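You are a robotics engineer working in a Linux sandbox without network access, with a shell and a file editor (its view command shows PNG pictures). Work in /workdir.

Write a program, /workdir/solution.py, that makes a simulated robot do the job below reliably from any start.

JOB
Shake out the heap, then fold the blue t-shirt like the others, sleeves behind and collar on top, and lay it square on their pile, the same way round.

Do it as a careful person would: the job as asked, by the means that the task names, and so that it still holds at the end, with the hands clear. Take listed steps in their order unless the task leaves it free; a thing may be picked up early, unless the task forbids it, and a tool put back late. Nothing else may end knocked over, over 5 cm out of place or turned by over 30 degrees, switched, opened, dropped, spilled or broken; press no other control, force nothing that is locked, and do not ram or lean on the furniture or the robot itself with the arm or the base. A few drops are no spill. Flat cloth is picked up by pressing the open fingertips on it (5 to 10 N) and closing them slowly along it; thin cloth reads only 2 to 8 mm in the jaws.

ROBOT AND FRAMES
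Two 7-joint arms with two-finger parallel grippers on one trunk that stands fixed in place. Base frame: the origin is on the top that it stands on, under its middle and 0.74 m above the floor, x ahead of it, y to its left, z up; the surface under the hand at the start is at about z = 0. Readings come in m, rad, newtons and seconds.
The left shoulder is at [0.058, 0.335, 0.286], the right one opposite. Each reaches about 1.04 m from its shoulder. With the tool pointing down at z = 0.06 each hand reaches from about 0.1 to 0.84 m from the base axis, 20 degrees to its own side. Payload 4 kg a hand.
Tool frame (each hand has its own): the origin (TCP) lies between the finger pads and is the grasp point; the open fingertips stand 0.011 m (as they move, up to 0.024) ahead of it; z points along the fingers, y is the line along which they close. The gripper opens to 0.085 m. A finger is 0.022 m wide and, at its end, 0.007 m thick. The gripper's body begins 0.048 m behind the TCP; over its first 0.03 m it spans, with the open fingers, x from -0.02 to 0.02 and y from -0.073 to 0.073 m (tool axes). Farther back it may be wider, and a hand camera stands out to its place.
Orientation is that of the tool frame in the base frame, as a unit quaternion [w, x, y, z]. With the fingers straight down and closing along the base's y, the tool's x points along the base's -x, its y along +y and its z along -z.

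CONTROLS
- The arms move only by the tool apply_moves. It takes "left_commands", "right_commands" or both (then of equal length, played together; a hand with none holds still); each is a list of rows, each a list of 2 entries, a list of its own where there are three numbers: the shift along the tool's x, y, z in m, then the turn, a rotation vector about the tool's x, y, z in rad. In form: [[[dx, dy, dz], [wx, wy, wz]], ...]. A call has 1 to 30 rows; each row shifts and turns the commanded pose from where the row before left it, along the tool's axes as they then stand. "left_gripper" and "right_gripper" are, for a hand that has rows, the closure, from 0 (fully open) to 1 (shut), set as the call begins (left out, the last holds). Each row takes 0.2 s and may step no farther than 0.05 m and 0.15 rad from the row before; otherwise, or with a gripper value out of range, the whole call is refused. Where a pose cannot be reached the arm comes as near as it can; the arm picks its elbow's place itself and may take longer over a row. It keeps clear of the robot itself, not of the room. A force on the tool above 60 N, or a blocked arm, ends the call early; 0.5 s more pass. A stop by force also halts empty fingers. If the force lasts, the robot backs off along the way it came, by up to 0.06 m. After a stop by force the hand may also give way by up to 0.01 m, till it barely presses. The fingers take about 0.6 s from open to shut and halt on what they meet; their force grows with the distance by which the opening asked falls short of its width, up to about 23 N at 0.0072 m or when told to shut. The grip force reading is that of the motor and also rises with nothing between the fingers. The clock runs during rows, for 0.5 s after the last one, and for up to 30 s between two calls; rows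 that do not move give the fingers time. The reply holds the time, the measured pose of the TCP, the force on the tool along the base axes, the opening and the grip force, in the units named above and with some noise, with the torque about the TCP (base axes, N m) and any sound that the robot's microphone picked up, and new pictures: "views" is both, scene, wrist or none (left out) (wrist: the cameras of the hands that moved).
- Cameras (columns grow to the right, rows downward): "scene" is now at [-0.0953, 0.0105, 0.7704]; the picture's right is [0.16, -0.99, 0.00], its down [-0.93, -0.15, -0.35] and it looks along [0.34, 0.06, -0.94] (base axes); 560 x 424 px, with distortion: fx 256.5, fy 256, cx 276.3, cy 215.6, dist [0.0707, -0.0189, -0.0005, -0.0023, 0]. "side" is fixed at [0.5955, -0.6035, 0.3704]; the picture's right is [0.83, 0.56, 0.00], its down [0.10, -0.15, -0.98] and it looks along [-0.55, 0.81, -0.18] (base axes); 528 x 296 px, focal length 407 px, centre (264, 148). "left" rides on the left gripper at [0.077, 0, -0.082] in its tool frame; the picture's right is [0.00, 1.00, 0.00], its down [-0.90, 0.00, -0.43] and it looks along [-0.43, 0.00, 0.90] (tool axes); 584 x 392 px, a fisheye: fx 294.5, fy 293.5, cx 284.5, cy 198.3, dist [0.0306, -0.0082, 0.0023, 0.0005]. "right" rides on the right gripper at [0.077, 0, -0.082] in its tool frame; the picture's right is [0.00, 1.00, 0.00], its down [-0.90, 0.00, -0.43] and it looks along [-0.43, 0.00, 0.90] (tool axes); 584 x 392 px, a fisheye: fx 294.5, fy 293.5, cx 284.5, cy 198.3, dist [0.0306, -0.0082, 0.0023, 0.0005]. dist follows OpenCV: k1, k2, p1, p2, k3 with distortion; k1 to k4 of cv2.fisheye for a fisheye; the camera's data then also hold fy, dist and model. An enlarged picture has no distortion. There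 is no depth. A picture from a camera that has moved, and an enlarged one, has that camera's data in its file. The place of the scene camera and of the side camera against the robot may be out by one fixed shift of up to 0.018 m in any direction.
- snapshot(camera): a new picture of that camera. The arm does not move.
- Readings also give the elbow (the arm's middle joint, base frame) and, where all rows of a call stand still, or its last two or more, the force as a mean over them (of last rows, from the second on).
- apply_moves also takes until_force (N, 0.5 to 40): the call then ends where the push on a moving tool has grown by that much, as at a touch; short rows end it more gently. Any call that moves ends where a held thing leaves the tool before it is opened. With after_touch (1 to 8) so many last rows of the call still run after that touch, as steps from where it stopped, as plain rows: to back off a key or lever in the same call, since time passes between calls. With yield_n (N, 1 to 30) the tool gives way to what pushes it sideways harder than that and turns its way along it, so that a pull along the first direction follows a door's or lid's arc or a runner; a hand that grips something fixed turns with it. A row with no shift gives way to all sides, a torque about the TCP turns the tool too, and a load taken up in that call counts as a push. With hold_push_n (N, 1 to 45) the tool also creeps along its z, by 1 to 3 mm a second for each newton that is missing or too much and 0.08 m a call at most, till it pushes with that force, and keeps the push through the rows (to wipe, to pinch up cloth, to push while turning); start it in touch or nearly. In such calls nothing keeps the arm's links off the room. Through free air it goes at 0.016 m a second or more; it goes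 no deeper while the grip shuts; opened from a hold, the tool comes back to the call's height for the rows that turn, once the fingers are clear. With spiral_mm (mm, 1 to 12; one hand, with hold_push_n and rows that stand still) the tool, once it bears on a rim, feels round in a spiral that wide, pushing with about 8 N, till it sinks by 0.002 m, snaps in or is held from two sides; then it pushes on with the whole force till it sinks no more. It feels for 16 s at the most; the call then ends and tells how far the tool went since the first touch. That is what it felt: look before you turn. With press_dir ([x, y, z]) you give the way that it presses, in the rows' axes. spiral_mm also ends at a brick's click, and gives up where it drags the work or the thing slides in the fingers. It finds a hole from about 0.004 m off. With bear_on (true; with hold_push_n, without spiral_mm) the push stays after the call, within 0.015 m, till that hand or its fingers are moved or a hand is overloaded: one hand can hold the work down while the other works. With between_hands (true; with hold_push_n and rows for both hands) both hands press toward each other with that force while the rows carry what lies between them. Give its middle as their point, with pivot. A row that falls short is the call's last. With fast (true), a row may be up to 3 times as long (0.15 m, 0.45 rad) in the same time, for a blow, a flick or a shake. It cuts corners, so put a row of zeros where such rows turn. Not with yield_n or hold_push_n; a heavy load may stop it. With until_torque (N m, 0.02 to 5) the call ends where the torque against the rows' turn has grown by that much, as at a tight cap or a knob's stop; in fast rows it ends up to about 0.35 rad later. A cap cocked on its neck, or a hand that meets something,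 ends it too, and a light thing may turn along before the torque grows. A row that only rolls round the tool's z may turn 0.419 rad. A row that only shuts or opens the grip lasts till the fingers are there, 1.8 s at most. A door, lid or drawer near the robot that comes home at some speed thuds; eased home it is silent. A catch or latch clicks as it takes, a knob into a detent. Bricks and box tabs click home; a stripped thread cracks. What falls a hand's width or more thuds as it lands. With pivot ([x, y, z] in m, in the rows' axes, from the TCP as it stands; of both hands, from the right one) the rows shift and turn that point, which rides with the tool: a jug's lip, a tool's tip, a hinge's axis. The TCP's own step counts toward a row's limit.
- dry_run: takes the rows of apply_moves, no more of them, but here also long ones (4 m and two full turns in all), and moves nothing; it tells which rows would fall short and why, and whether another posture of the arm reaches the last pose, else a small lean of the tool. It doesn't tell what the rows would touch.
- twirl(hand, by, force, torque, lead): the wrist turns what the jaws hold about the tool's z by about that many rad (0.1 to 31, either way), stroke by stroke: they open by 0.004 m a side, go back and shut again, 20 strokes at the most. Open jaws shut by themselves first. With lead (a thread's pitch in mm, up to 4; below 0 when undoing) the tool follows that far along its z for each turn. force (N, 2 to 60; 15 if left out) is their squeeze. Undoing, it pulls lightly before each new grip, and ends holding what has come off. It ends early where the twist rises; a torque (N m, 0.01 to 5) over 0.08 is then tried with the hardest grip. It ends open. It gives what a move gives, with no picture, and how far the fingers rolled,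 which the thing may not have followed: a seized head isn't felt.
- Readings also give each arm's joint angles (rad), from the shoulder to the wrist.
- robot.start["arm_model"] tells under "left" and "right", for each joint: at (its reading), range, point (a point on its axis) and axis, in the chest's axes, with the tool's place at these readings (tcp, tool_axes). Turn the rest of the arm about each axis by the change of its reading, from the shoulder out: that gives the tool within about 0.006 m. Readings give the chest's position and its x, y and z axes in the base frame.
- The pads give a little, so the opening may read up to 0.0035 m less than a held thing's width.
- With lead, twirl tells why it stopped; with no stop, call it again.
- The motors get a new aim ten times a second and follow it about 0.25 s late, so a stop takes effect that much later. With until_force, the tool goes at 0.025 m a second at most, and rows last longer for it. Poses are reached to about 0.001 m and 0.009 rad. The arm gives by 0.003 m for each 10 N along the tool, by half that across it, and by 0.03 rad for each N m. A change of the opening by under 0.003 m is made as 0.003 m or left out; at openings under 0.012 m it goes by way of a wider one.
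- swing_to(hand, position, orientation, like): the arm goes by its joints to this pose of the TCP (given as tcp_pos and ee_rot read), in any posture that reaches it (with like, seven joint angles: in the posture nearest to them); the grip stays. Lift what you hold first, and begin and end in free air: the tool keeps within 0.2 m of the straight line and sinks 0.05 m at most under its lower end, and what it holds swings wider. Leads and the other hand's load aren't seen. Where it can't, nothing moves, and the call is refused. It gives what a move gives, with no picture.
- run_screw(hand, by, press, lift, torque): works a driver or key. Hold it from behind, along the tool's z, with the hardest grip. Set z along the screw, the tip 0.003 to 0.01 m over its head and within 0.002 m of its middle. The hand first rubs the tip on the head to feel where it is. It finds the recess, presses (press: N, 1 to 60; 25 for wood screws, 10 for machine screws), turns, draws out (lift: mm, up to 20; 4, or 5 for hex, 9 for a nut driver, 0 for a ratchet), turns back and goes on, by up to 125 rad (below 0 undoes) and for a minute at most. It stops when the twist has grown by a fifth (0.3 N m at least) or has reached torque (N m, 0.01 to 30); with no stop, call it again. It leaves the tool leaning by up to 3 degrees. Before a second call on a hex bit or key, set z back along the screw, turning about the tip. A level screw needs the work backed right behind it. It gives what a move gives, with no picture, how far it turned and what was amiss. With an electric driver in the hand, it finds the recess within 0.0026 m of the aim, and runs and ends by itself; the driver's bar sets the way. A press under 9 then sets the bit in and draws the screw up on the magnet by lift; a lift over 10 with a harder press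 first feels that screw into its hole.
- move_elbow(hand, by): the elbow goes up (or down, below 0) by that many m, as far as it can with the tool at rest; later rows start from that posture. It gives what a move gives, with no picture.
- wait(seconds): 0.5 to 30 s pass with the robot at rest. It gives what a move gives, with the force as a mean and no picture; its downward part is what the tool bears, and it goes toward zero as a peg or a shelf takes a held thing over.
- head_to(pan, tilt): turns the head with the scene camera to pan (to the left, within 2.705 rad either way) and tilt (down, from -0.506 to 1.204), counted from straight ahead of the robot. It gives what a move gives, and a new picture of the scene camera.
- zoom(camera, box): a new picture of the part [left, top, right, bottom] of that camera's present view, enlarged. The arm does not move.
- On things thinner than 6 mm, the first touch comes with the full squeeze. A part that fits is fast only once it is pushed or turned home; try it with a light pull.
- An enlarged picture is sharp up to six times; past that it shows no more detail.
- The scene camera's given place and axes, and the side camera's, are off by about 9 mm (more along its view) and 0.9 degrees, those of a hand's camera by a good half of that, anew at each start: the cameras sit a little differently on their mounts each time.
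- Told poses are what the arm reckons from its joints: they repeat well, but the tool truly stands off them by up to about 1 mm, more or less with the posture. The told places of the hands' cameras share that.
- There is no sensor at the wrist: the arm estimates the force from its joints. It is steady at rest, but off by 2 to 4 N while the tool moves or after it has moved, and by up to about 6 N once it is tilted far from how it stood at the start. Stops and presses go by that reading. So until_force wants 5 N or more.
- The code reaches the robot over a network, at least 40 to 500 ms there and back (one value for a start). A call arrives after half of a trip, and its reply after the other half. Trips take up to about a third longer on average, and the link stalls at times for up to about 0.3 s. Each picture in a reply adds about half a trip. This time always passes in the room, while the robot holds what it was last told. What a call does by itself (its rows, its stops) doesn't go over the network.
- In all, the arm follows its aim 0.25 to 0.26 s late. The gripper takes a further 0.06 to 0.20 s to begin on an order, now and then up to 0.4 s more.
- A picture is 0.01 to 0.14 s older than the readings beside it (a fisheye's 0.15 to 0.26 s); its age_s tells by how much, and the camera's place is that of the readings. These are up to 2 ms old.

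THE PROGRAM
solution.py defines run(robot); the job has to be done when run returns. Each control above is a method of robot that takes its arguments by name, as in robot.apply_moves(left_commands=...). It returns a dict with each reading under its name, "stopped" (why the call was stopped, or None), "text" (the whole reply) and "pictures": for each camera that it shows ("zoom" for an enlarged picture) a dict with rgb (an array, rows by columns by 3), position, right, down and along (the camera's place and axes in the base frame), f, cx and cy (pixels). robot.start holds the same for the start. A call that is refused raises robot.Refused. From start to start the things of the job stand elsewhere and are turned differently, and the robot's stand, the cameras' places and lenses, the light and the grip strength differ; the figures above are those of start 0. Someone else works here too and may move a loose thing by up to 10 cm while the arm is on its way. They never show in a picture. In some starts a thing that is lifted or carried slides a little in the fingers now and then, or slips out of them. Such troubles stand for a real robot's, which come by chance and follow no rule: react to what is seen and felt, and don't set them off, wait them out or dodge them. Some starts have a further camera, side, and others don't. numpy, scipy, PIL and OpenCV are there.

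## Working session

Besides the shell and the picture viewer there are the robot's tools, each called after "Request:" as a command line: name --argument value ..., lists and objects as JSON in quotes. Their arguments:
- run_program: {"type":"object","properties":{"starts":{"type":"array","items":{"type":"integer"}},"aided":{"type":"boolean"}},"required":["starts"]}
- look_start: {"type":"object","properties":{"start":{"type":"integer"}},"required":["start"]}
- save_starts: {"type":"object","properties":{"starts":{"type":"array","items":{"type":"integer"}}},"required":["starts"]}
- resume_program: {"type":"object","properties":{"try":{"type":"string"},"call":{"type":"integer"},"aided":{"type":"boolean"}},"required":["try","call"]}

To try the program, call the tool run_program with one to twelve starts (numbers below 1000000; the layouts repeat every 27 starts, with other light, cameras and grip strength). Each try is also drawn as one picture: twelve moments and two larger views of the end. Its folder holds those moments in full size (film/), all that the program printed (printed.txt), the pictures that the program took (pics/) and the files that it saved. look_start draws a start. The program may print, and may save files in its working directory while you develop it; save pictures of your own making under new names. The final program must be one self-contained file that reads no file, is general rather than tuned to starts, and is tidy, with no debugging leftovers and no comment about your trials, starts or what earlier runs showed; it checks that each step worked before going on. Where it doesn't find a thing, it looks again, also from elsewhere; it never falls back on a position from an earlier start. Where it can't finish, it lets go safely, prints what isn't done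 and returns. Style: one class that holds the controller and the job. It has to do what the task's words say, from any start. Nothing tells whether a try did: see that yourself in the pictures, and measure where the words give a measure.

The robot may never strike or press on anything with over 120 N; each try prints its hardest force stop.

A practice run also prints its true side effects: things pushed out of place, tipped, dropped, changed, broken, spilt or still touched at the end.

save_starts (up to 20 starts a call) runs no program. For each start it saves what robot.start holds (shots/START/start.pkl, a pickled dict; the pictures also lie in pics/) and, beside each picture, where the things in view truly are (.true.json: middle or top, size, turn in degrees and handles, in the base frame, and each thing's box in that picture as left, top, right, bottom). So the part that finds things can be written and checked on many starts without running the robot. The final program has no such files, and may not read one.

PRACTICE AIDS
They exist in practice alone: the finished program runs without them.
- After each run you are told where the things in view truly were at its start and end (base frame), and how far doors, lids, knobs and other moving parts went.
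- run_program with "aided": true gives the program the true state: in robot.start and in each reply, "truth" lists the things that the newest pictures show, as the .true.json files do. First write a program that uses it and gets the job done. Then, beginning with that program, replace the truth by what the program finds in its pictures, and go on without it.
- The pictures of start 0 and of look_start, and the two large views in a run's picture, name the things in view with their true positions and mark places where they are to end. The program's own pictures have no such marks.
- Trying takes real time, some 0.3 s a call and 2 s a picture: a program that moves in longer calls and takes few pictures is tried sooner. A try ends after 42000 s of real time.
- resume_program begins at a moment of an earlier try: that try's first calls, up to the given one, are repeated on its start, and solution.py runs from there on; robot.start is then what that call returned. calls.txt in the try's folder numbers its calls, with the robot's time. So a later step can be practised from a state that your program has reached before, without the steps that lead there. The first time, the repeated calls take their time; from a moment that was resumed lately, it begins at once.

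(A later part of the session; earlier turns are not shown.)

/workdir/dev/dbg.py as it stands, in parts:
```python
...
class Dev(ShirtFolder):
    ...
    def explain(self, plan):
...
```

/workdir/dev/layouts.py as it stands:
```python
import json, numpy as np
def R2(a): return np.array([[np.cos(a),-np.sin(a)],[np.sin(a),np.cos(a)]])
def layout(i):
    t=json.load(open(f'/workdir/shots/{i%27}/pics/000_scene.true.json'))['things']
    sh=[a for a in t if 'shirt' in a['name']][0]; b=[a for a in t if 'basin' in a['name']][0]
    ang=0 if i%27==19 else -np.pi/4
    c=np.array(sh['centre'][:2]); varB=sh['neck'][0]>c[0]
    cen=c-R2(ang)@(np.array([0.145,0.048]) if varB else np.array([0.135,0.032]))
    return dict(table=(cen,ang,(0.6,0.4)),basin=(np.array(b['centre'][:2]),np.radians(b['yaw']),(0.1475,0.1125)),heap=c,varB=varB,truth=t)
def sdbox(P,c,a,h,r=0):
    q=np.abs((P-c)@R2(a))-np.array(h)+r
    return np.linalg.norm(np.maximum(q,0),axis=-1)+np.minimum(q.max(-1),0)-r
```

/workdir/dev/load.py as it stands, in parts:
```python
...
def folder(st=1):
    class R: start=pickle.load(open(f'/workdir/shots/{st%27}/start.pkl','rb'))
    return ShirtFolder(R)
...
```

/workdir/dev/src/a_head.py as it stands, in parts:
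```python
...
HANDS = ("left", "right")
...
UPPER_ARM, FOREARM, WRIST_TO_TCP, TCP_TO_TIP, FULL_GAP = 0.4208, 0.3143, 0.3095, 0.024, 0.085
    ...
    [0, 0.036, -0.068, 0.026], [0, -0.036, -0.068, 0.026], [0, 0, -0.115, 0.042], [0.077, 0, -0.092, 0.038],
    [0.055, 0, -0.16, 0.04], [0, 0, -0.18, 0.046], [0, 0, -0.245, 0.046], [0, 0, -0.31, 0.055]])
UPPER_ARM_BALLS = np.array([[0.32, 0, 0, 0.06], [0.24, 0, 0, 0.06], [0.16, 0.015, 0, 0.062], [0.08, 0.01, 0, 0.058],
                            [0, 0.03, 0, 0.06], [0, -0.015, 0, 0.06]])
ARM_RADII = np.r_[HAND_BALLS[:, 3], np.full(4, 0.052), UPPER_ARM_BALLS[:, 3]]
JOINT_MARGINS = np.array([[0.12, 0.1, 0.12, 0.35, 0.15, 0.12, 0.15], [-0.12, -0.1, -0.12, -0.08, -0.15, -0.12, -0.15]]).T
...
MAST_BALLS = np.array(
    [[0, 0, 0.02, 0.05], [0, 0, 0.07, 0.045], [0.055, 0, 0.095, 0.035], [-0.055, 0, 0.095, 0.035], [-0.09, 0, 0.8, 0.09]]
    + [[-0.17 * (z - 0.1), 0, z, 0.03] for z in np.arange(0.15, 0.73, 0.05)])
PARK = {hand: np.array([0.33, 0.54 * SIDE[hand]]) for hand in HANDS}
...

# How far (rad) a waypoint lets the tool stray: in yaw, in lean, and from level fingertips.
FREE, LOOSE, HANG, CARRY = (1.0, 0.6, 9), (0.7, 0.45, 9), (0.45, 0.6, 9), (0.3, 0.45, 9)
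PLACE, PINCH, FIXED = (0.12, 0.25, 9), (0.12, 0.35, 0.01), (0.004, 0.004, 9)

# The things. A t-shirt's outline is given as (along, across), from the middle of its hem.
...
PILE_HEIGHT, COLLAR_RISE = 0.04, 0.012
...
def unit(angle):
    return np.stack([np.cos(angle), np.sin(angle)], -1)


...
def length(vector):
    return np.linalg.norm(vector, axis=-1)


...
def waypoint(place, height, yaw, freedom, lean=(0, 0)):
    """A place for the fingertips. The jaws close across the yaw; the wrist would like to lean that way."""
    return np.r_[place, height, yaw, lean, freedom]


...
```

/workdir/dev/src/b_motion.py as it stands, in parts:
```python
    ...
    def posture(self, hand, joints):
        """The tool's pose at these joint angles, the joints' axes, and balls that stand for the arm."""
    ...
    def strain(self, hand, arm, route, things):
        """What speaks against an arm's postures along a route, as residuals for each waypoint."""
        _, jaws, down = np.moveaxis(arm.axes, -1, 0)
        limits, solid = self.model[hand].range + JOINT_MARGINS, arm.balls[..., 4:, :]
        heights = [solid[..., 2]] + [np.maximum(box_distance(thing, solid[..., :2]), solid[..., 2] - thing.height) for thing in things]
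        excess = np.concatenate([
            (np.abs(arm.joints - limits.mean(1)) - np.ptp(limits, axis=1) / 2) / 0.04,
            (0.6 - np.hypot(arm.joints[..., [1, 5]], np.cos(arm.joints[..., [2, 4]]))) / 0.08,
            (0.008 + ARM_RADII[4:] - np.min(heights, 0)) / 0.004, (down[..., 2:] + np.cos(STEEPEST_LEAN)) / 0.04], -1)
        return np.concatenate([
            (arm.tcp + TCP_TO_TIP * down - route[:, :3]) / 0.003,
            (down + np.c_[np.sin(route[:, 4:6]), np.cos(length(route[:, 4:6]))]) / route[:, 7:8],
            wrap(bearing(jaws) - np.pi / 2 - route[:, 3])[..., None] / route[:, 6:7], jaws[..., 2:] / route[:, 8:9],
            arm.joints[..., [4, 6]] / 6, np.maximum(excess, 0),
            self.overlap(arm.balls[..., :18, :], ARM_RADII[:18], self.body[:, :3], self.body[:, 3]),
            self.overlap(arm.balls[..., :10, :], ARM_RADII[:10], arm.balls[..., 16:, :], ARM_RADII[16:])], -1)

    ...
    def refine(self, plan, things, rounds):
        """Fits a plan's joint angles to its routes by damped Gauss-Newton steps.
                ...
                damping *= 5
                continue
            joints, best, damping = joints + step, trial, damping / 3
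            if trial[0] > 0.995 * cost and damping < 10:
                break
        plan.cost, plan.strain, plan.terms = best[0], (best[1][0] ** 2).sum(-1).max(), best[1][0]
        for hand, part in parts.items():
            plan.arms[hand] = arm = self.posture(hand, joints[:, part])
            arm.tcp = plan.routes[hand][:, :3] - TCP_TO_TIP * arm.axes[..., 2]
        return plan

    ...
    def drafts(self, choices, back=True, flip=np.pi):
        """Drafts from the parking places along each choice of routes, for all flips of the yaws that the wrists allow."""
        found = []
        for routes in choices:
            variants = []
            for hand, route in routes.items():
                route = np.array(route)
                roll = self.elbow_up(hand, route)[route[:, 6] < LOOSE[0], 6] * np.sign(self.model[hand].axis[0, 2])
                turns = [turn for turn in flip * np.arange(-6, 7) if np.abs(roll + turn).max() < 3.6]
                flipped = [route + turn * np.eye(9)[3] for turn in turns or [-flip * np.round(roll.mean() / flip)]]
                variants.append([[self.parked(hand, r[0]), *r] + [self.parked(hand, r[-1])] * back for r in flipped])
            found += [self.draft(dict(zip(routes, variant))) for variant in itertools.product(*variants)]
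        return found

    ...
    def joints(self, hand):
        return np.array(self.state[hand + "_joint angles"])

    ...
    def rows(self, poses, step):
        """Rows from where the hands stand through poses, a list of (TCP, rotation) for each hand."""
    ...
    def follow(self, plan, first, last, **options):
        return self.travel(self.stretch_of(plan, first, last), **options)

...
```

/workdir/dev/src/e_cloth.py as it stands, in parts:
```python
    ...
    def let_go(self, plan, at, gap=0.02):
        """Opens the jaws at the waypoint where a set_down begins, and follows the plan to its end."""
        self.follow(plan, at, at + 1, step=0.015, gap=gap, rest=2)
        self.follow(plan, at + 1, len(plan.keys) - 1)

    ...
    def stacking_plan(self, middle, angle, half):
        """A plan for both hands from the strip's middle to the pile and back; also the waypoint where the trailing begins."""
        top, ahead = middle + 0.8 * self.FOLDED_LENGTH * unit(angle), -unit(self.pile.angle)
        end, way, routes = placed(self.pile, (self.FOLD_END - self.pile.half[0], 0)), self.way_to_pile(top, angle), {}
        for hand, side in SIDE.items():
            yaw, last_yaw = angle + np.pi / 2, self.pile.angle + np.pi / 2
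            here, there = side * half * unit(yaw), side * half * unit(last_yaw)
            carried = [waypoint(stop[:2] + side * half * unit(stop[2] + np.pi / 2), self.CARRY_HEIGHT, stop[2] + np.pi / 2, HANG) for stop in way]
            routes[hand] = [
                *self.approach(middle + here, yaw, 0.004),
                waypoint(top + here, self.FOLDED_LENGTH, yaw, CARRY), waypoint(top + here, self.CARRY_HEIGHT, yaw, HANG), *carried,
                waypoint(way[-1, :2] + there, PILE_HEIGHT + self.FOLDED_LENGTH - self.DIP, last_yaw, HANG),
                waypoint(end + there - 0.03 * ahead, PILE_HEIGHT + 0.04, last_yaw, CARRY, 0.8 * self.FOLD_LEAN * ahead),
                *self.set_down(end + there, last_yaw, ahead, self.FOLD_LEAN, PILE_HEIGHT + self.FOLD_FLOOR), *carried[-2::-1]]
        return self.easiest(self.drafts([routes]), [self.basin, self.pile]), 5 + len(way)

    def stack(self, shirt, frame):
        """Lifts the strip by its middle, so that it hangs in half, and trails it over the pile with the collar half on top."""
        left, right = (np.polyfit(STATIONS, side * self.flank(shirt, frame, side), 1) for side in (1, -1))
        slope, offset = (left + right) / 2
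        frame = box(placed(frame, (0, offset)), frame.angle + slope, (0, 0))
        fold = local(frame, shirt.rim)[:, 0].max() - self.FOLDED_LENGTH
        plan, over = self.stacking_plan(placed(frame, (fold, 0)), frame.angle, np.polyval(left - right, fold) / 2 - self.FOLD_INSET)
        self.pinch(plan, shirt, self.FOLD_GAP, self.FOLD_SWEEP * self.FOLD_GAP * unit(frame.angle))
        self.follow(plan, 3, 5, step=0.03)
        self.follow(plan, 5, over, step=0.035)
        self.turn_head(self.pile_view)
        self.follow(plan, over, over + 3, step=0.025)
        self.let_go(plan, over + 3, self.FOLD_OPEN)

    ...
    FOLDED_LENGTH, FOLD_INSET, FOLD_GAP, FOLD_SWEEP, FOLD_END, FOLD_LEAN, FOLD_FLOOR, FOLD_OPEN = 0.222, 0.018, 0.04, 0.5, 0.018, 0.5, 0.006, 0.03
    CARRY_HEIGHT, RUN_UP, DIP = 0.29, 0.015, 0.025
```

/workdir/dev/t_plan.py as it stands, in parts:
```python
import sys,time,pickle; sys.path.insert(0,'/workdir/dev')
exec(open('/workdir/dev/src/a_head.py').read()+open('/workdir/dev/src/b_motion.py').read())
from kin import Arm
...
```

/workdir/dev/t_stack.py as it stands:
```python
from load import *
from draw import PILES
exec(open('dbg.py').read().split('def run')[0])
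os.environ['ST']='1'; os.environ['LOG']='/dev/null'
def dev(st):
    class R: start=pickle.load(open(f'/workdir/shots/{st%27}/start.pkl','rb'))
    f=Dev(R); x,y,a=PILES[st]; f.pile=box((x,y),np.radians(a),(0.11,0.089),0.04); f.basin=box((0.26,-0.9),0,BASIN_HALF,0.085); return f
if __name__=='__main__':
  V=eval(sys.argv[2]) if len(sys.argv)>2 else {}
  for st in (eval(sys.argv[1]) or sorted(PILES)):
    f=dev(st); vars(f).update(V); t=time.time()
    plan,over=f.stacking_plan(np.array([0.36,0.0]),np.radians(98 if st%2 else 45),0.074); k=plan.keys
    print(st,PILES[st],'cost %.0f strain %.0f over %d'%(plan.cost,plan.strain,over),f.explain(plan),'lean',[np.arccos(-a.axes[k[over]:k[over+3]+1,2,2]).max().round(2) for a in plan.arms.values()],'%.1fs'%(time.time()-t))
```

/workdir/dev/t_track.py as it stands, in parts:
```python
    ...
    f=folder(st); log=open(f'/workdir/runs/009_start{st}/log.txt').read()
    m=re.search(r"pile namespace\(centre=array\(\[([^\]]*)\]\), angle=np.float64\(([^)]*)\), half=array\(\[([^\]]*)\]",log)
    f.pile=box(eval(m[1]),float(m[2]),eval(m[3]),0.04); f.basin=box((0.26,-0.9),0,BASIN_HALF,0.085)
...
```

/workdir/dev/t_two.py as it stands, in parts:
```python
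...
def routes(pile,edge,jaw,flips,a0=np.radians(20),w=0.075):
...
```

```bash
cd /workdir/dev; python3 - <<'E'
def sub(f,a,b):
    s=open(f).read(); assert s.count(a)==1,(f,a,s.count(a)); open(f,'w').write(s.replace(a,b))
sub('src/e_cloth.py','''            carried = [waypoint(stop[:2] + side * half * unit(stop[2] + np.pi / 2), self.CARRY_HEIGHT, stop[2] + np.pi / 2, HANG) for stop in way]
''','''            carried = [waypoint(stop[:2] + side * half * unit(stop[2] + np.pi / 2), self.CARRY_HEIGHT, stop[2] + np.pi / 2, HANG,
                                lean * (stop[1] > 0.25)) for stop in way]
''')
sub('src/e_cloth.py','''            here, there = side * half * unit(yaw), side * half * unit(last_yaw)
''','''            here, there, lean = side * half * unit(yaw), side * half * unit(last_yaw), (hand == "right") * self.DODGE * ahead
''')
sub('src/e_cloth.py','self.FOLDED_LENGTH - self.DIP, last_yaw, HANG),','self.FOLDED_LENGTH - self.DIP, last_yaw, HANG, lean),')
sub('src/e_cloth.py','CARRY_HEIGHT, RUN_UP, DIP = 0.29, 0.015, 0.025','CARRY_HEIGHT, RUN_UP, DIP, DODGE = 0.29, 0.015, 0.025, 0.0')
E
cat > t_stack2.py <<'E'
from t_stack import *
def hard(e): return sum(int(v.split('@')[0]) for k,v in e.items() if k!='smooth' and k[1:] not in ('lean','roll'))
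for V in eval(sys.argv[1]):
  out=[]; t=time.time()
  for st in (0,1,2,4,8,10,12,14,15,20):
    for a,m in ((35,(0.36,0.05)),(70,(0.33,-0.05)),(105,(0.38,0))):
        f=dev(st); vars(f).update(V)
        plan,over=f.stacking_plan(np.array(m),np.radians(a),0.074); out.append((st,round(plan.cost),hard(f.explain(plan))))
  print(V,'%.1fs'%((time.time()-t)/len(out)),'hard',sum(o[2] for o in out),'n',sum(o[2]>10 for o in out),[o for o in out if o[2]>0],flush=True)
E
export OMP_NUM_THREADS=1 OPENBLAS_NUM_THREADS=1
python3 t_stack2.py "[{},dict(DODGE=0.3)]" > /tmp/o1 & python3 t_stack2.py "[dict(DODGE=0.6),dict(DODGE=0.6,CARRY_HEIGHT=0.27)]" > /tmp/o2; wait; cat /tmp/o1 /tmp/o2
```

```text
{} 5.1s hard 1074 n 18 [(0, 192, 61), (0, 87, 3), (1, 260, 123), (1, 160, 69), (1, 136, 38), (2, 119, 10), (4, 229, 88), (4, 99, 26), (4, 137, 48), (8, 202, 79), (8, 161, 27), (8, 131, 29), (10, 180, 54), (10, 140, 49), (10, 131, 39), (12, 141, 21), (15, 228, 109), (15, 158, 71), (15, 166, 81), (20, 163, 49)]
{'DODGE': 0.3} 4.0s hard 981 n 15 [(0, 202, 37), (1, 186, 59), (1, 148, 50), (2, 119, 11), (4, 237, 96), (4, 93, 27), (4, 96, 26), (8, 187, 67), (8, 186, 52), (8, 209, 83), (10, 268, 145), (10, 136, 44), (10, 156, 71), (12, 138, 20), (15, 312, 180), (15, 75, 7), (20, 104, 6)]
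{'DODGE': 0.6} 5.0s hard 1001 n 18 [(0, 197, 58), (1, 210, 83), (1, 154, 46), (1, 150, 52), (2, 127, 15), (4, 242, 100), (4, 107, 28), (4, 99, 25), (8, 191, 54), (8, 173, 53), (8, 169, 43), (10, 183, 59), (10, 152, 60), (10, 149, 58), (12, 200, 52), (15, 198, 71), (15, 186, 92), (20, 169, 52)]
{'DODGE': 0.6, 'CARRY_HEIGHT': 0.27} 4.2s hard 1376 n 19 [(0, 204, 82), (0, 101, 16), (1, 277, 149), (1, 140, 41), (1, 155, 61), (2, 120, 17), (4, 238, 99), (4, 121, 42), (4, 125, 40), (8, 197, 52), (8, 179, 51), (8, 170, 39), (10, 192, 68), (10, 136, 42), (10, 174, 84), (12, 208, 58), (15, 334, 214), (15, 205, 131), (15, 171, 86), (20, 100, 4)]
```

```bash
cd /workdir/dev; cat > t_stack3.py <<'E'
from t_stack import *
for st,a,m in ((1,70,(0.33,-0.05)),(1,98,(0.36,0)),(8,35,(0.36,0.05))):
    f=dev(st)
    def easiest(drafts,things):
        for d in drafts:
            c=[]; q0={h:d.arms[h].joints[:,6].copy() for h in HANDS}
            for r in (8,40,40): f.refine(d,things,r); c.append(round(d.cost))
            print(st,a,c,[(q0[h][d.keys[3]].round(1),q0[h][d.keys[11]].round(1)) for h in HANDS],f.explain(d))
            for k in (10,11): print('     ',[d.arms[h].joints[d.keys[k]].round(1).tolist() for h in HANDS], d.arms['right'].axes[d.keys[k],:,0].round(1), d.arms['right'].axes[d.keys[k],:,2].round(1))
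        return d
    f.easiest=easiest
    plan,over=f.stacking_plan(np.array(m),np.radians(a),0.074); print(over)
E
python3 t_stack3.py | sed 's/np.float64//g'
```

```text
1 70 [2175, 452, 452] [((2.4), (0.4)), ((-1.0), (-2.6))] {'llean': '9@13', 'lroll': '4@1', 'rpos': '145@10', 'rlean': '29@13', 'ryaw': '19@11', 'rroll': '4@10', 'rlim': '31@10', 'rsteep': '8@11', 'rbody': '101@10', 'arms': '36@10', 'smooth': 61}
      [[2.9, -0.8, -0.9, 2.4, -0.7, 0.8, 0.6], [1.8, 0.8, 0.5, 1.2, -0.9, 0.6, -3.1]] [-0.5 -0.6 -0.5] [-0.2  0.7 -0.7]
      [[2.8, 0.5, -0.6, 2.1, -0.1, 0.7, 0.6], [1.6, 0.8, -0.2, 1.7, -0.2, -0.0, -2.3]] [ 0.6 -0.5 -0.6] [-0.3  0.6 -0.8]
1 70 [2283, 160, 160] [((2.4), (0.4)), ((2.1), (0.6))] {'llean': '8@18', 'rpos': '33@11', 'rlean': '27@13', 'rbody': '22@11', 'arms': '14@11', 'smooth': 42}
      [[2.8, -0.4, -1.0, 2.2, -0.4, 1.0, 0.4], [1.7, 0.9, 0.2, 0.8, -0.0, 0.9, 1.0]] [-0.9  0.4  0.2] [ 0.   0.5 -0.8]
      [[2.8, 0.5, -0.7, 2.2, 0.0, 0.6, 0.5], [1.6, 0.8, -0.2, 1.6, -0.1, 0.2, 0.8]] [-0.7  0.5  0.5] [-0.3  0.5 -0.8]
1 70 [3327, 450, 450] [((-0.7), (-2.8)), ((-1.0), (-2.6))] {'llean': '8@13', 'rpos': '144@10', 'rlean': '30@13', 'ryaw': '19@11', 'rroll': '4@10', 'rlim': '33@10', 'rsteep': '6@11', 'rbody': '99@10', 'arms': '36@10', 'smooth': 63}
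      [[2.8, -0.8, -1.0, 2.3, -0.6, 0.9, -2.9], [1.8, 0.8, 0.5, 1.2, -0.9, 0.6, -3.1]] [-0.5 -0.6 -0.5] [-0.2  0.7 -0.7]
      [[2.7, 0.6, -0.7, 2.2, -0.0, 0.6, -2.5], [1.7, 0.8, -0.2, 1.6, -0.4, 0.1, -2.2]] [ 0.6 -0.5 -0.6] [-0.3  0.5 -0.8]
1 70 [3154, 244, 170] [((-0.7), (-2.8)), ((2.1), (0.6))] {'llean': '9@4', 'rpos': '20@11', 'rlean': '45@13', 'rbody': '14@11', 'arms': '11@11', 'smooth': 49}
      [[2.8, -0.5, -1.0, 2.2, -0.4, 0.9, -2.9], [1.7, 0.9, 0.3, 0.7, -0.3, 1.0, 1.1]] [-0.8  0.4  0.3] [-0.   0.5 -0.9]
      [[2.8, 0.6, -0.7, 2.0, 0.1, 0.8, -2.6], [1.5, 0.8, -0.3, 1.7, -0.3, -0.0, 1.1]] [-0.7  0.5  0.6] [-0.3  0.6 -0.8]
9
1 98 [3089, 455, 455] [((2.0), (-0.2)), ((-0.6), (-2.4))] {'llean': '8@11', 'rpos': '152@11', 'rlean': '30@14', 'ryaw': '19@12', 'rlim': '27@11', 'rsteep': '8@12', 'rbody': '101@11', 'arms': '36@11', 'smooth': 64}
      [[2.9, -0.8, -0.9, 2.1, -0.4, 1.0, 0.4], [1.7, 1.0, 0.6, 0.3, -0.6, 1.4, -3.0]] [ 0.1 -0.9 -0.5] [-0.   0.5 -0.9]
      [[2.9, -0.8, -1.1, 2.3, -0.5, 0.9, 0.3], [1.8, 0.8, 0.5, 1.2, -0.9, 0.6, -3.0]] [-0.5 -0.6 -0.5] [-0.2  0.7 -0.7]
1 98 [1323, 157, 144] [((2.0), (-0.2)), ((2.5), (0.7))] {'llean': '6@20', 'rpos': '23@12', 'rlean': '31@14', 'rbody': '15@12', 'arms': '10@12', 'smooth': 44}
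      [[2.8, -0.4, -1.0, 2.0, -0.4, 1.2, 0.4], [1.7, 0.9, 0.3, 0.7, -0.3, 1.0, 0.9]] [-0.8  0.5  0.4] [-0.1  0.5 -0.8]
      [[2.9, -0.5, -1.0, 2.2, -0.5, 0.9, 0.4], [1.7, 0.9, 0.3, 0.7, -0.3, 1.0, 1.1]] [-0.8  0.4  0.3] [-0.   0.5 -0.9]
1 98 [2867, 463, 463] [((-1.1), (-3.4)), ((-0.6), (-2.4))] {'llean': '7@14', 'rpos': '150@11', 'rlean': '31@14', 'ryaw': '21@12', 'rlim': '31@11', 'rsteep': '8@12', 'rbody': '101@11', 'arms': '36@11', 'smooth': 65}
      [[2.9, -0.8, -0.9, 2.1, -0.4, 1.0, -2.9], [1.7, 1.0, 0.6, 0.3, -0.6, 1.4, -3.0]] [ 0.1 -0.9 -0.5] [-0.   0.5 -0.9]
      [[2.9, -0.8, -1.0, 2.3, -0.6, 0.9, -2.9], [1.8, 0.8, 0.4, 1.2, -0.9, 0.5, -3.1]] [-0.5 -0.6 -0.6] [-0.1  0.7 -0.7]
1 98 [2676, 175, 175] [((-1.1), (-3.4)), ((2.5), (0.7))] {'llean': '10@4', 'rpos': '17@12', 'rlean': '46@14', 'ryaw': '7@12', 'rroll': '4@1', 'rbody': '23@12', 'arms': '3@11', 'smooth': 51}
      [[2.9, -0.5, -1.0, 2.0, -0.4, 1.1, -2.9], [1.7, 0.8, 0.4, 0.8, -0.5, 1.0, 1.1]] [-0.8  0.5  0.4] [-0.1  0.6 -0.8]
      [[2.8, -0.6, -1.1, 2.2, -0.4, 0.9, -2.9], [1.7, 0.9, 0.4, 0.7, -0.5, 1.1, 1.1]] [-0.8  0.5  0.4] [-0.1  0.5 -0.9]
10
8 35 [11496, 202, 190] [((3.4), (0.1)), ((-1.7), (-2.3))] {'llean': '14@4', 'lroll': '4@2', 'rpos': '7@9', 'rlean': '28@13', 'ryaw': '43@9', 'rsteep': '11@9', 'rbody': '6@9', 'smooth': 63}
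      [[2.8, -0.3, -0.9, 2.3, -0.8, 0.9, 0.6], [1.5, 1.0, -0.6, 1.1, -1.6, -0.7, -1.7]] [-0.4 -0.4 -0.8] [ 0.2  0.8 -0.6]
      [[2.7, 0.5, -0.6, 2.2, -0.2, 0.6, 0.6], [1.5, 0.9, -0.4, 1.7, -0.6, -0.5, -1.7]] [ 0.7 -0.4 -0.6] [-0.1  0.8 -0.6]
8 35 [10555, 245, 233] [((3.4), (0.1)), ((1.4), (0.8))] {'llean': '18@4', 'lroll': '4@2', 'rpos': '5@11', 'rlean': '30@13', 'ryaw': '46@11', 'rsteep': '22@11', 'rbody': '5@11', 'arms': '3@11', 'smooth': 90}
      [[2.9, -0.5, -0.9, 2.4, -0.8, 0.7, 0.4], [1.6, 0.9, -0.4, 1.2, -1.5, -0.7, 0.7]] [0.7 0.2 0.7] [ 0.3  0.8 -0.5]
      [[2.8, 0.4, -0.7, 2.3, -0.1, 0.4, 0.5], [1.7, 0.8, -0.1, 1.5, -0.3, 0.1, 1.4]] [-0.9  0.2  0.4] [-0.2  0.6 -0.8]
9
```

```bash
cd /workdir/dev; python3 - <<'E'
from load import *
f=folder(1); D=pickle.load(open('/tmp/probes.pkl','rb'))
print(set(e['why'] for e in D))
nm=len(MAST_BALLS); rows=[]
for e in D:
    if e['hand']!='right': continue
    a=f.posture('right',e['q']['right'])
    g=length(a.balls[:20,None]-f.body[:nm,:3])-ARM_RADII[:20,None]-f.body[:nm,3]
    gc=length(a.balls[:20,None]-f.body[nm:,:3])-ARM_RADII[:20,None]-f.body[nm:,3]
    i,j=np.unravel_index(g.argmin(),g.shape)
    if g.min()<0.01: rows.append((int(i),round(float(f.body[j,2]),2),round(float(g.min()),3),e['why'][:14],'col %.3f'%gc.min()))
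for r in sorted(rows): print(r)
E
```

```text
{"robot's body", 'he other arm', 'he shoulder)', 'ok'}
(1, 0.1, -0.001, "robot's body", 'col -0.043')
(5, 0.3, -0.002, 'ok', 'col -0.044')
(5, 0.35, 0.005, 'ok', 'col -0.044')
(5, 0.4, -0.008, 'ok', 'col -0.044')
(6, 0.2, -0.015, "robot's body", 'col -0.043')
(7, 0.15, -0.022, "robot's body", 'col -0.043')
(7, 0.15, -0.013, "robot's body", 'col -0.043')
(8, 0.2, -0.021, 'ok', 'col -0.043')
(9, 0.25, 0.003, "robot's body", 'col -0.043')
(11, 0.35, -0.035, 'ok', 'col -0.043')
(11, 0.35, -0.026, 'ok', 'col -0.043')
(11, 0.35, -0.025, 'ok', 'col -0.043')
(11, 0.6, 0.001, 'ok', 'col -0.044')
(12, 0.45, -0.017, 'ok', 'col -0.043')
(12, 0.55, -0.04, 'ok', 'col -0.043')
(12, 0.6, -0.035, 'ok', 'col -0.043')
(12, 0.6, 0.001, 'ok', 'col -0.043')
(12, 0.6, 0.002, 'ok', 'col -0.043')
(12, 0.6, 0.005, 'ok', 'col -0.043')
(12, 0.6, 0.008, 'ok', 'col -0.043')
(13, 0.5, -0.048, 'ok', 'col -0.043')
(13, 0.5, -0.044, 'ok', 'col -0.043')
(13, 0.5, -0.033, 'ok', 'col -0.043')
(13, 0.5, -0.032, 'ok', 'col -0.043')
(14, 0.5, 0.006, 'he other arm', 'col -0.042')
(14, 0.5, 0.008, 'he other arm', 'col -0.042')
(14, 0.55, 0.005, 'he other arm', 'col -0.043')
(14, 0.55, 0.005, 'he other arm', 'col -0.043')
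(14, 0.6, 0.006, 'he other arm', 'col -0.043')
(14, 0.6, 0.007, 'he other arm', 'col -0.043')
(14, 0.6, 0.009, 'he other arm', 'col -0.043')
```

```bash
cd /workdir/dev; python3 - <<'E'
def sub(f,a,b):
    s=open(f).read(); assert s.count(a)==1,(f,a,s.count(a)); open(f,'w').write(s.replace(a,b))
sub('src/a_head.py','0, z, 0.03] for z','0, z, 0.034 - 0.033 * z] for z')
sub('src/a_head.py','np.full(4, 0.052)','0.045, 0.045, 0.05, 0.055')
sub('src/a_head.py','[0, 0, -0.31, 0.055]','[0, 0, -0.31, 0.052]')
E
export OMP_NUM_THREADS=1 OPENBLAS_NUM_THREADS=1
python3 t_stack2.py "[{}]" > /tmp/o1 & python3 t_stack2.py "[dict(DODGE=0.4)]" > /tmp/o2; wait; cat /tmp/o1 /tmp/o2; ls /workdir/runs/009_start10/ /workdir/runs/009_start10/film
```

```text
{} 4.4s hard 1657 n 19 [(0, 214, 70), (1, 254, 129), (1, 143, 51), (1, 152, 48), (2, 186, 51), (2, 101, 7), (2, 98, 9), (4, 441, 228), (4, 333, 211), (4, 339, 209), (8, 147, 29), (8, 137, 34), (8, 166, 40), (10, 186, 57), (10, 150, 53), (10, 121, 36), (12, 184, 54), (12, 80, 6), (12, 113, 36), (15, 220, 80), (15, 230, 104), (15, 198, 115)]
{'DODGE': 0.4} 4.3s hard 1971 n 16 [(0, 211, 76), (0, 96, 7), (1, 167, 48), (1, 153, 60), (1, 150, 64), (2, 189, 61), (2, 99, 8), (2, 91, 5), (4, 428, 206), (4, 433, 226), (4, 890, 762), (8, 151, 34), (8, 128, 29), (8, 93, 13), (10, 190, 62), (12, 197, 36), (12, 77, 6), (12, 115, 39), (15, 266, 143), (15, 83, 7), (15, 154, 79)]
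/workdir/runs/009_start10/:
calls.txt
film
film.png
log.txt
pics
printed.txt
probes.pkl
solution.py

/workdir/runs/009_start10/film:
00_0s.png
01_8s.png
02_9s.png
03_10s.png
04_13s.png
05_13s.png
06_26s.png
07_33s.png
08_38s.png
09_44s.png
10_48s.png
11_52s.png
```

```bash
cd /workdir/dev; cat > t_stack3.py <<'E'
from t_stack import *
V=eval(sys.argv[2])
for st,a,m in eval(sys.argv[1]):
    f=dev(st); vars(f).update(V)
    p,over=f.stacking_plan(np.array(m),np.radians(a),0.074); print(st,over,p.keys,p.cost,f.explain(p))
    r,l=p.arms['right'],p.arms['left']
    for k in range(p.keys[over-3],p.keys[over+3]+1):
        g=length(r.balls[k,:18,None]-f.body[:,:3])-ARM_RADII[:18,None]-f.body[:,3]; i,j=np.unravel_index(g.argmin(),g.shape)
        g2=length(r.balls[k,:,None]-l.balls[k])-ARM_RADII[:,None]-ARM_RADII; i2,j2=np.unravel_index(g2.argmin(),g2.shape)
        print(k,p.routes['right'][k,:4].round(2),r.joints[k].round(1),'wr',r.points[k,5].round(2),'cam',r.axes[k,:,0].round(1),'body %.3f'%g.min(),i,f.body[j,:3].round(2),'arm %.3f'%g2.min(),i2,j2,'l',l.joints[k].round(1))
E
python3 t_stack3.py "((1,70,(0.33,-0.05)),(4,70,(0.33,-0.05)))" "{}" | sed 's/np.float64//g'
```

```text
1 9 [0, 6, 7, 8, 11, 12, 15, 17, 20, 23, 24, 27, 28, 29, 30, 32, 35, 37, 44] 143.10086170810627 {'llean': '10@13', 'rpos': '23@11', 'rlean': '23@12', 'rbody': '17@11', 'arms': '11@11', 'smooth': 45}
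15 [0.23 0.1  0.29 5.76] [ 1.3  0.4  0.2  1.3 -0.1  1.5  1.5] wr [0.26 0.12 0.62] cam [-0.9  0.5  0. ] body 0.115 17 [ 0.06 -0.33  0.29] arm 0.012 7 6 l [ 2.  -0.4  0.3  2.1  0.2  1.5  1.9]
16 [0.15 0.12 0.29 5.84] [ 1.4  0.4  0.2  1.3 -0.2  1.5  1.4] wr [0.19 0.14 0.62] cam [-0.9  0.5  0.1] body 0.108 7 [0.06 0.33 0.29] arm 0.012 7 6 l [ 2.1 -0.3  0.1  2.1  0.1  1.5  1.6]
17 [0.07 0.14 0.29 5.91] [ 1.5  0.5  0.1  1.2 -0.2  1.5  1.3] wr [0.11 0.17 0.62] cam [-0.9  0.4  0.1] body 0.090 4 [0.06 0.33 0.29] arm 0.012 7 6 l [ 2.1 -0.2 -0.1  2.  -0.   1.4  1.3]
18 [0.01 0.17 0.29 5.79] [ 1.6  0.5  0.1  1.2 -0.2  1.5  1.1] wr [0.06 0.19 0.62] cam [-0.9  0.5  0.1] body 0.063 4 [0.06 0.33 0.29] arm 0.012 7 6 l [ 2.2 -0.2 -0.3  2.  -0.1  1.4  1.1]
19 [-0.05  0.21  0.29  5.66] [ 1.7  0.6  0.1  1.1 -0.2  1.5  0.9] wr [0.   0.21 0.62] cam [-0.8  0.6  0.1] body 0.049 14 [-0.09  0.    0.6 ] arm 0.012 7 6 l [ 2.4 -0.1 -0.5  1.9 -0.1  1.4  0.9]
20 [-0.12  0.24  0.29  5.54] [ 1.8  0.6  0.1  0.9 -0.3  1.5  0.8] wr [-0.05  0.23  0.62] cam [-0.8  0.6  0.2] body 0.012 14 [-0.09  0.    0.6 ] arm 0.012 7 6 l [ 2.5 -0.1 -0.7  1.9 -0.   1.3  0.7]
21 [-0.07  0.32  0.29  5.51] [ 1.8  0.7  0.2  0.8 -0.2  1.4  0.8] wr [-0.03  0.26  0.61] cam [-0.7  0.6  0.2] body 0.017 14 [-0.09  0.    0.6 ] arm 0.026 7 6 l [ 2.6 -0.1 -0.9  1.9 -0.   1.3  0.5]
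22 [-0.03  0.4   0.29  5.49] [ 1.8  0.8  0.2  0.7 -0.2  1.3  0.8] wr [-0.01  0.28  0.6 ] cam [-0.7  0.6  0.3] body 0.025 15 [-0.08  0.    0.55] arm 0.020 9 18 l [ 2.7 -0.2 -1.   1.9 -0.2  1.3  0.3]
23 [0.01 0.48 0.29 5.46] [ 1.7  0.9  0.2  0.6 -0.2  1.1  0.8] wr [0.01 0.31 0.57] cam [-0.7  0.6  0.3] body 0.022 15 [-0.08  0.    0.55] arm 0.012 9 18 l [ 2.8 -0.3 -1.   2.  -0.4  1.2  0.3]
24 [0.01 0.48 0.24 5.46] [ 1.8  0.9  0.3  0.8 -0.1  1.   0.9] wr [-0.    0.31  0.52] cam [-0.8  0.5  0.3] body 0.012 15 [-0.08  0.    0.55] arm 0.010 6 21 l [ 2.8 -0.3 -1.   2.2 -0.4  1.   0.4]
25 [-0.03  0.44  0.18  5.46] [ 1.8  0.7  0.1  1.7 -0.2 -0.3  0.8] wr [-0.03  0.16  0.36] cam [-0.6  0.4  0.7] body 0.001 6 [0.06 0.33 0.29] arm -0.001 6 21 l [ 2.7  0.  -0.9  2.3 -0.4  0.8  0.5]
26 [-0.08  0.4   0.13  5.46] [ 1.5  0.8 -0.3  1.7  0.1 -0.2  0.8] wr [0.   0.15 0.34] cam [-0.7  0.3  0.6] body 0.010 6 [0.06 0.33 0.23] arm 0.012 9 20 l [ 2.7  0.3 -0.8  2.2 -0.1  0.7  0.5]
27 [-0.12  0.35  0.08  5.46] [ 1.3  0.9 -0.6  1.6  0.2  0.1  0.8] wr [0.02 0.18 0.33] cam [-0.6  0.4  0.7] body 0.022 9 [0.06 0.33 0.23] arm 0.012 10 20 l [ 2.8  0.5 -0.7  2.2  0.   0.6  0.5]
28 [-0.14  0.33  0.06  5.46] [ 1.7  0.9 -0.2  1.5  0.1  0.4  0.5] wr [-0.07  0.2   0.35] cam [-0.7  0.6  0.4] body 0.018 14 [-0.07  0.    0.5 ] arm 0.011 11 18 l [ 2.9  0.5 -0.5  2.2  0.1  0.6  0.5]
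4 10 [0, 6, 7, 8, 11, 12, 15, 17, 19, 21, 24, 25, 28, 29, 30, 31, 33, 35, 37, 39, 46] 333.2479287556172 {'llean': '9@11', 'lroll': '4@1', 'rpos': '78@11', 'rlean': '28@13', 'ryaw': '19@11', 'rlim': '9@11', 'rsteep': '12@10', 'rbody': '61@11', 'arms': '32@11', 'smooth': 73}
17 [0.07 0.14 0.29 5.91] [ 1.4  0.5 -0.2  1.2  0.   1.6  1.1] wr [0.1  0.17 0.62] cam [-0.9  0.5  0. ] body 0.089 4 [0.06 0.33 0.29] arm 0.012 7 6 l [ 2.  -0.2 -0.2  2.  -0.   1.4  1.4]
18 [0.02 0.16 0.29 5.76] [ 1.5  0.5 -0.2  1.2  0.   1.5  0.9] wr [0.04 0.18 0.62] cam [-0.8  0.5  0. ] body 0.074 4 [0.06 0.33 0.29] arm 0.012 7 6 l [ 2.1 -0.2 -0.4  2.  -0.   1.4  1.2]
19 [-0.03  0.18  0.29  5.61] [ 1.6  0.5 -0.2  1.2  0.   1.5  0.7] wr [-0.01  0.18  0.62] cam [-0.8  0.6  0. ] body 0.060 13 [-0.09  0.    0.6 ] arm 0.012 7 6 l [ 2.2 -0.2 -0.6  2.  -0.   1.4  1.1]
20 [-0.08  0.2   0.29  5.45] [ 1.7  0.6 -0.2  1.1  0.   1.4  0.5] wr [-0.06  0.19  0.62] cam [-0.7  0.7  0.1] body 0.030 13 [-0.09  0.    0.6 ] arm 0.012 7 6 l [ 2.3 -0.1 -0.7  1.9 -0.   1.4  1. ]
21 [-0.13  0.23  0.29  5.3 ] [ 1.8  0.6 -0.2  1.   0.   1.4  0.3] wr [-0.1   0.19  0.62] cam [-0.6  0.8  0.1] body 0.012 13 [-0.09  0.    0.6 ] arm 0.017 7 6 l [ 2.4 -0.1 -0.8  1.9  0.   1.3  0.9]
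22 [-0.07  0.29  0.29  5.2 ] [ 1.8  0.6 -0.1  1.   0.2  1.3  0.2] wr [-0.09  0.2   0.61] cam [-0.5  0.9  0.2] body 0.012 14 [-0.09  0.    0.6 ] arm 0.038 7 6 l [ 2.5 -0.2 -1.   1.9 -0.1  1.4  0.8]
23 [-0.02  0.35  0.29  5.1 ] [ 2.2  0.8  0.3  1.   0.7  1.3 -0.1] wr [-0.25  0.21  0.49] cam [-0.5  0.8 -0. ] body 0.012 14 [-0.08  0.    0.55] arm 0.009 0 21 l [ 2.7 -0.4 -1.   2.  -0.2  1.5  0.8]
24 [0.04 0.41 0.29 4.99] [ 2.2  0.9  0.4  1.1  0.9  1.  -0.4] wr [-0.2   0.23  0.44] cam [-0.5  0.8  0.2] body 0.007 15 [-0.08  0.    0.55] arm 0.003 0 21 l [ 2.9 -0.7 -1.   2.  -0.4  1.5  0.7]
25 [0.04 0.41 0.24 4.99] [ 1.8  1.1  0.2  0.3  0.1  1.6 -1.8] wr [-0.06  0.33  0.56] cam [ 1.  -0.1  0.2] body -0.007 4 [0.06 0.33 0.29] arm -0.009 4 21 l [ 3.  -1.2 -1.1  2.1 -0.4  1.3  0.5]
26 [-0.02  0.39  0.18  4.99] [ 2.2  1.   0.3  1.1  0.8  1.  -0.8] wr [-0.23  0.22  0.38] cam [-0.3  0.8  0.5] body 0.012 15 [-0.08  0.    0.55] arm 0.025 4 21 l [ 2.9 -0.4 -0.9  2.4 -0.5  0.9  0.9]
27 [-0.08  0.37  0.13  4.99] [ 1.7  0.8 -0.2  1.2  0.4  0.7 -0.3] wr [-0.09  0.23  0.43] cam [-0.2  0.9  0.4] body 0.012 14 [-0.08  0.    0.55] arm 0.018 7 6 l [ 2.7  0.3 -1.   2.3 -0.1  0.6  0.8]
28 [-0.14  0.36  0.08  4.99] [ 1.7  0.9 -0.3  1.4  0.4  0.5 -0.3] wr [-0.09  0.21  0.38] cam [-0.3  0.8  0.5] body 0.011 14 [-0.07  0.    0.5 ] arm 0.012 11 18 l [ 2.9  0.5 -0.7  2.2  0.1  0.6  0.7]
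29 [-0.17  0.35  0.06  4.99] [ 1.7  0.9 -0.3  1.3  0.4  0.5 -0.3] wr [-0.11  0.22  0.36] cam [-0.2  0.9  0.4] body 0.011 14 [-0.07  0.    0.5 ] arm 0.011 11 18 l [ 2.9  0.6 -0.7  2.1  0.2  0.7  0.7]
```

View /workdir/runs/009_start10/film/11_52s.png

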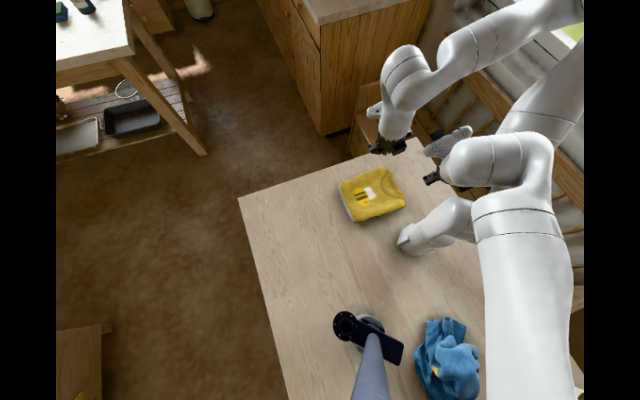

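```bash
cd /workdir/dev; python3 - <<'E'
def sub(f,a,b):
    s=open(f).read(); assert s.count(a)==1,(f,a,s.count(a)); open(f,'w').write(s.replace(a,b))
sub('src/a_head.py','''# How far (rad) a waypoint lets the tool stray: in yaw, in lean, and from level fingertips.
FREE, LOOSE, HANG, CARRY = (1.0, 0.6, 9), (0.7, 0.45, 9), (0.45, 0.6, 9), (0.3, 0.45, 9)
PLACE, PINCH, FIXED = (0.12, 0.25, 9), (0.12, 0.35, 0.01), (0.004, 0.004, 9)
''','''# How far a waypoint lets the tool stray: in yaw, in lean and from level fingertips (rad), and from its place (m).
FREE, LOOSE, HANG, CARRY = (1.0, 0.6, 9, 0), (0.7, 0.45, 9, 0), (0.45, 0.6, 9, 0.012), (0.3, 0.45, 9, 0)
PLACE, PINCH, FIXED = (0.12, 0.25, 9, 0), (0.12, 0.35, 0.01, 0), (0.004, 0.004, 9, 0)
''')
sub('src/b_motion.py','route[:, :3]) / 0.003,','route[:, :3]) / (0.003 + route[:, 9:]),')
sub('src/b_motion.py','arm.tcp = plan.routes[hand][:, :3] - TCP_TO_TIP * arm.axes[..., 2]','arm.tcp = np.where(plan.routes[hand][:, 9:] > 0, arm.tcp, plan.routes[hand][:, :3] - TCP_TO_TIP * arm.axes[..., 2])')
sub('src/b_motion.py','np.eye(9)[3]','np.eye(10)[3]')
sub('src/e_cloth.py','''                waypoint(way[-1, :2] + there, PILE_HEIGHT + self.FOLDED_LENGTH - self.DIP, last_yaw, HANG, lean),
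                waypoint(end + there - 0.03 * ahead, PILE_HEIGHT + 0.04, last_yaw, CARRY, 0.8 * self.FOLD_LEAN * ahead),
''','''                *np.linspace(waypoint(way[-1, :2] + there, PILE_HEIGHT + self.FOLDED_LENGTH - self.DIP, last_yaw, HANG, lean), waypoint(
                    end + there - 0.03 * ahead, PILE_HEIGHT + 0.04, last_yaw, CARRY, 0.8 * self.FOLD_LEAN * ahead), 5),
''')
sub('src/e_cloth.py','''        self.follow(plan, over, over + 3, step=0.025)
        self.let_go(plan, over + 3, self.FOLD_OPEN)''','''        self.follow(plan, over, over + 6, step=0.025)
        self.let_go(plan, over + 6, self.FOLD_OPEN)''')
sub('t_stack3.py','over+3]+1','over+6]+1')
sub('t_stack3.py',"print(k,p.routes['right'][k,:4].round(2),","print(k,p.routes['right'][k,:4].round(2),(r.tcp[k]+0.024*r.axes[k,:,2]-p.routes['right'][k,:3]).round(3),")
sub('t_stack2.py',"('lean','roll')","('lean','roll','yaw')")
E
export OMP_NUM_THREADS=1 OPENBLAS_NUM_THREADS=1
python3 t_stack2.py "[{}]" > /tmp/o1 & python3 t_stack2.py "[dict(DODGE=0.4)]" > /tmp/o2; wait; cat /tmp/o1 /tmp/o2;  python3 t_stack3.py "((1,70,(0.33,-0.05)),(4,70,(0.33,-0.05)))" "{}" | sed 's/np.float64//g' | awk '$1>20 || /smooth/'
```

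```text
{} 4.3s hard 261 n 5 [(0, 100, 5), (1, 139, 4), (4, 144, 9), (4, 101, 13), (4, 99, 9), (10, 187, 77), (12, 166, 57), (15, 173, 67), (15, 82, 4), (20, 93, 16)]
{'DODGE': 0.4} 4.3s hard 296 n 6 [(0, 108, 7), (4, 207, 24), (4, 124, 30), (4, 97, 7), (8, 67, 3), (10, 168, 53), (12, 223, 88), (15, 173, 62), (15, 73, 4), (20, 93, 18)]
1 9 [0, 6, 7, 8, 11, 12, 15, 17, 20, 23, 24, 25, 26, 27, 28, 29, 30, 31, 33, 36, 38, 45] 59.697585741879394 {'llean': '8@16', 'rlean': '13@16', 'smooth': 28}
21 [-0.07  0.32  0.29  5.51] [ 0. -0. -0.] [ 1.7  0.7 -0.3  0.9  0.3  1.4  0.5] wr [-0.08  0.24  0.61] cam [-0.8  0.6  0.2] body 0.032 14 [-0.09  0.    0.6 ] arm 0.023 7 6 l [ 2.6 -0.1 -0.8  1.9 -0.   1.3  0.5]
22 [-0.03  0.4   0.29  5.49] [ 0. -0. -0.] [ 1.7  0.8 -0.3  0.8  0.4  1.2  0.5] wr [-0.05  0.27  0.59] cam [-0.7  0.6  0.2] body 0.036 0 [0.06 0.33 0.29] arm 0.028 7 6 l [ 2.7 -0.2 -1.   1.9 -0.2  1.3  0.4]
23 [0.01 0.48 0.29 5.46] [ 0.    -0.001 -0.   ] [ 1.6  0.9 -0.2  0.7  0.5  1.1  0.5] wr [-0.03  0.3   0.57] cam [-0.7  0.6  0.3] body 0.042 5 [0.06 0.33 0.29] arm 0.017 9 18 l [ 2.8 -0.2 -1.   2.  -0.4  1.2  0.4]
24 [0.01 0.48 0.24 5.46] [ 0.001 -0.001 -0.   ] [ 1.6  0.9 -0.2  0.8  0.5  1.   0.4] wr [-0.03  0.31  0.52] cam [-0.7  0.6  0.3] body 0.016 6 [0.06 0.33 0.29] arm 0.011 10 18 l [ 2.8 -0.2 -1.   2.1 -0.5  1.   0.5]
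25 [-0.02  0.45  0.2   5.46] [-0. -0.  0.] [ 1.7  0.9 -0.2  0.9  0.5  1.   0.3] wr [-0.07  0.29  0.49] cam [-0.7  0.7  0.2] body 0.016 6 [0.06 0.33 0.29] arm 0.008 7 6 l [ 2.8  0.1 -1.   2.2 -0.3  0.9  0.4]
26 [-0.05  0.42  0.16  5.46] [ 0. -0. -0.] [ 1.7  0.9 -0.2  1.   0.5  0.9  0.3] wr [-0.1   0.28  0.46] cam [-0.7  0.7  0.2] body 0.018 15 [-0.08  0.    0.55] arm 0.009 7 6 l [ 2.8  0.3 -0.9  2.2 -0.1  0.8  0.4]
27 [-0.09  0.39  0.12  5.46] [ 0. -0. -0.] [ 1.7  0.9 -0.2  1.1  0.5  0.9  0.2] wr [-0.11  0.26  0.43] cam [-0.7  0.7  0.2] body 0.012 14 [-0.07  0.    0.5 ] arm 0.012 7 6 l [ 2.8  0.4 -0.8  2.2  0.   0.7  0.4]
28 [-0.12  0.35  0.08  5.46] [0. 0. 0.] [ 1.7  0.9 -0.3  1.1  0.5  0.8  0.3] wr [-0.13  0.25  0.4 ] cam [-0.7  0.6  0.2] body 0.012 14 [-0.07  0.    0.5 ] arm 0.012 11 18 l [ 2.8  0.5 -0.7  2.1  0.1  0.7  0.4]
29 [-0.14  0.33  0.06  5.46] [0. 0. 0.] [ 1.7  0.9 -0.3  1.2  0.4  0.8  0.2] wr [-0.13  0.24  0.38] cam [-0.7  0.7  0.2] body 0.011 14 [-0.07  0.    0.5 ] arm 0.011 11 18 l [ 2.8  0.6 -0.6  2.1  0.1  0.6  0.5]
4 10 [0, 6, 7, 8, 11, 12, 15, 17, 19, 21, 24, 25, 26, 27, 28, 29, 30, 31, 32, 34, 36, 38, 40, 47] 101.34281891771906 {'llean': '8@17', 'lroll': '4@1', 'rpos': '10@12', 'rlean': '31@17', 'ryaw': '4@12', 'arms': '3@11', 'smooth': 33}
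21 [-0.13  0.23  0.29  5.3 ] [ 0.  0. -0.] [ 1.8  0.6 -0.2  1.   0.   1.4  0.3] wr [-0.1   0.2   0.62] cam [-0.6  0.8  0.1] body 0.012 13 [-0.09  0.    0.6 ] arm 0.019 7 6 l [ 2.5 -0.1 -0.8  1.9  0.   1.3  0.8]
22 [-0.07  0.29  0.29  5.2 ] [ 0. -0. -0.] [ 1.8  0.6 -0.1  1.   0.1  1.3  0.3] wr [-0.07  0.22  0.62] cam [-0.5  0.8  0.2] body 0.017 14 [-0.09  0.    0.6 ] arm 0.040 7 6 l [ 2.6 -0.2 -1.   1.9  0.   1.4  0.6]
23 [-0.02  0.35  0.29  5.1 ] [-0.015  0.002  0.006] [ 1.8  0.7 -0.   0.9  0.2  1.2  0.3] wr [-0.07  0.24  0.61] cam [-0.5  0.8  0.2] body 0.012 14 [-0.09  0.    0.6 ] arm 0.011 0 21 l [ 2.8 -0.3 -1.   2.  -0.1  1.4  0.6]
24 [0.04 0.41 0.29 4.99] [-0.009  0.012  0.003] [1.8 0.8 0.  0.8 0.3 1.1 0.2] wr [-0.04  0.27  0.58] cam [-0.4  0.8  0.3] body 0.016 3 [0.06 0.33 0.29] arm 0.011 1 21 l [ 2.9 -0.5 -0.9  2.  -0.4  1.4  0.6]
25 [0.04 0.41 0.24 4.99] [-0.021  0.015  0.012] [1.8 0.8 0.  0.9 0.4 1.  0.3] wr [-0.06  0.27  0.54] cam [-0.6  0.8  0.2] body 0.009 4 [0.06 0.33 0.29] arm 0.005 2 21 l [ 2.9 -0.4 -0.9  2.2 -0.5  1.2  0.7]
26 [-0.01  0.4   0.2   4.99] [-0.024  0.005  0.007] [ 1.7  0.8 -0.1  1.1  0.4  0.9  0.6] wr [-0.07  0.25  0.5 ] cam [-0.9  0.5  0.1] body 0.011 6 [0.06 0.33 0.29] arm 0.010 4 21 l [ 2.9 -0.2 -0.9  2.3 -0.4  1.   0.8]
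27 [-0.05  0.38  0.16  4.99] [-0.003  0.001 -0.002] [ 1.7  0.8 -0.1  1.2  0.3  0.7  0.3] wr [-0.06  0.23  0.45] cam [-0.6  0.7  0.3] body 0.012 14 [-0.08  0.    0.55] arm 0.011 4 21 l [ 2.9  0.1 -0.9  2.3 -0.2  0.8  0.7]
28 [-0.1   0.37  0.12  4.99] [-0. -0. -0.] [ 1.7  0.8 -0.1  1.3  0.2  0.6  0.1] wr [-0.07  0.22  0.42] cam [-0.4  0.8  0.4] body 0.012 14 [-0.08  0.    0.55] arm 0.012 11 18 l [ 2.9  0.2 -0.8  2.3 -0.   0.6  0.7]
29 [-0.14  0.36  0.08  4.99] [0. 0. 0.] [ 1.7  0.8 -0.2  1.4  0.1  0.4  0. ] wr [-0.07  0.21  0.37] cam [-0.3  0.8  0.5] body 0.012 14 [-0.07  0.    0.5 ] arm 0.012 11 18 l [ 2.9  0.5 -0.7  2.3  0.1  0.5  0.7]
30 [-0.17  0.35  0.06  4.99] [0. 0. 0.] [ 1.7  0.9 -0.2  1.4  0.   0.3  0. ] wr [-0.08  0.2   0.34] cam [-0.2  0.9  0.5] body 0.011 14 [-0.07  0.    0.5 ] arm 0.011 11 18 l [ 2.9  0.6 -0.7  2.1  0.2  0.6  0.8]
```

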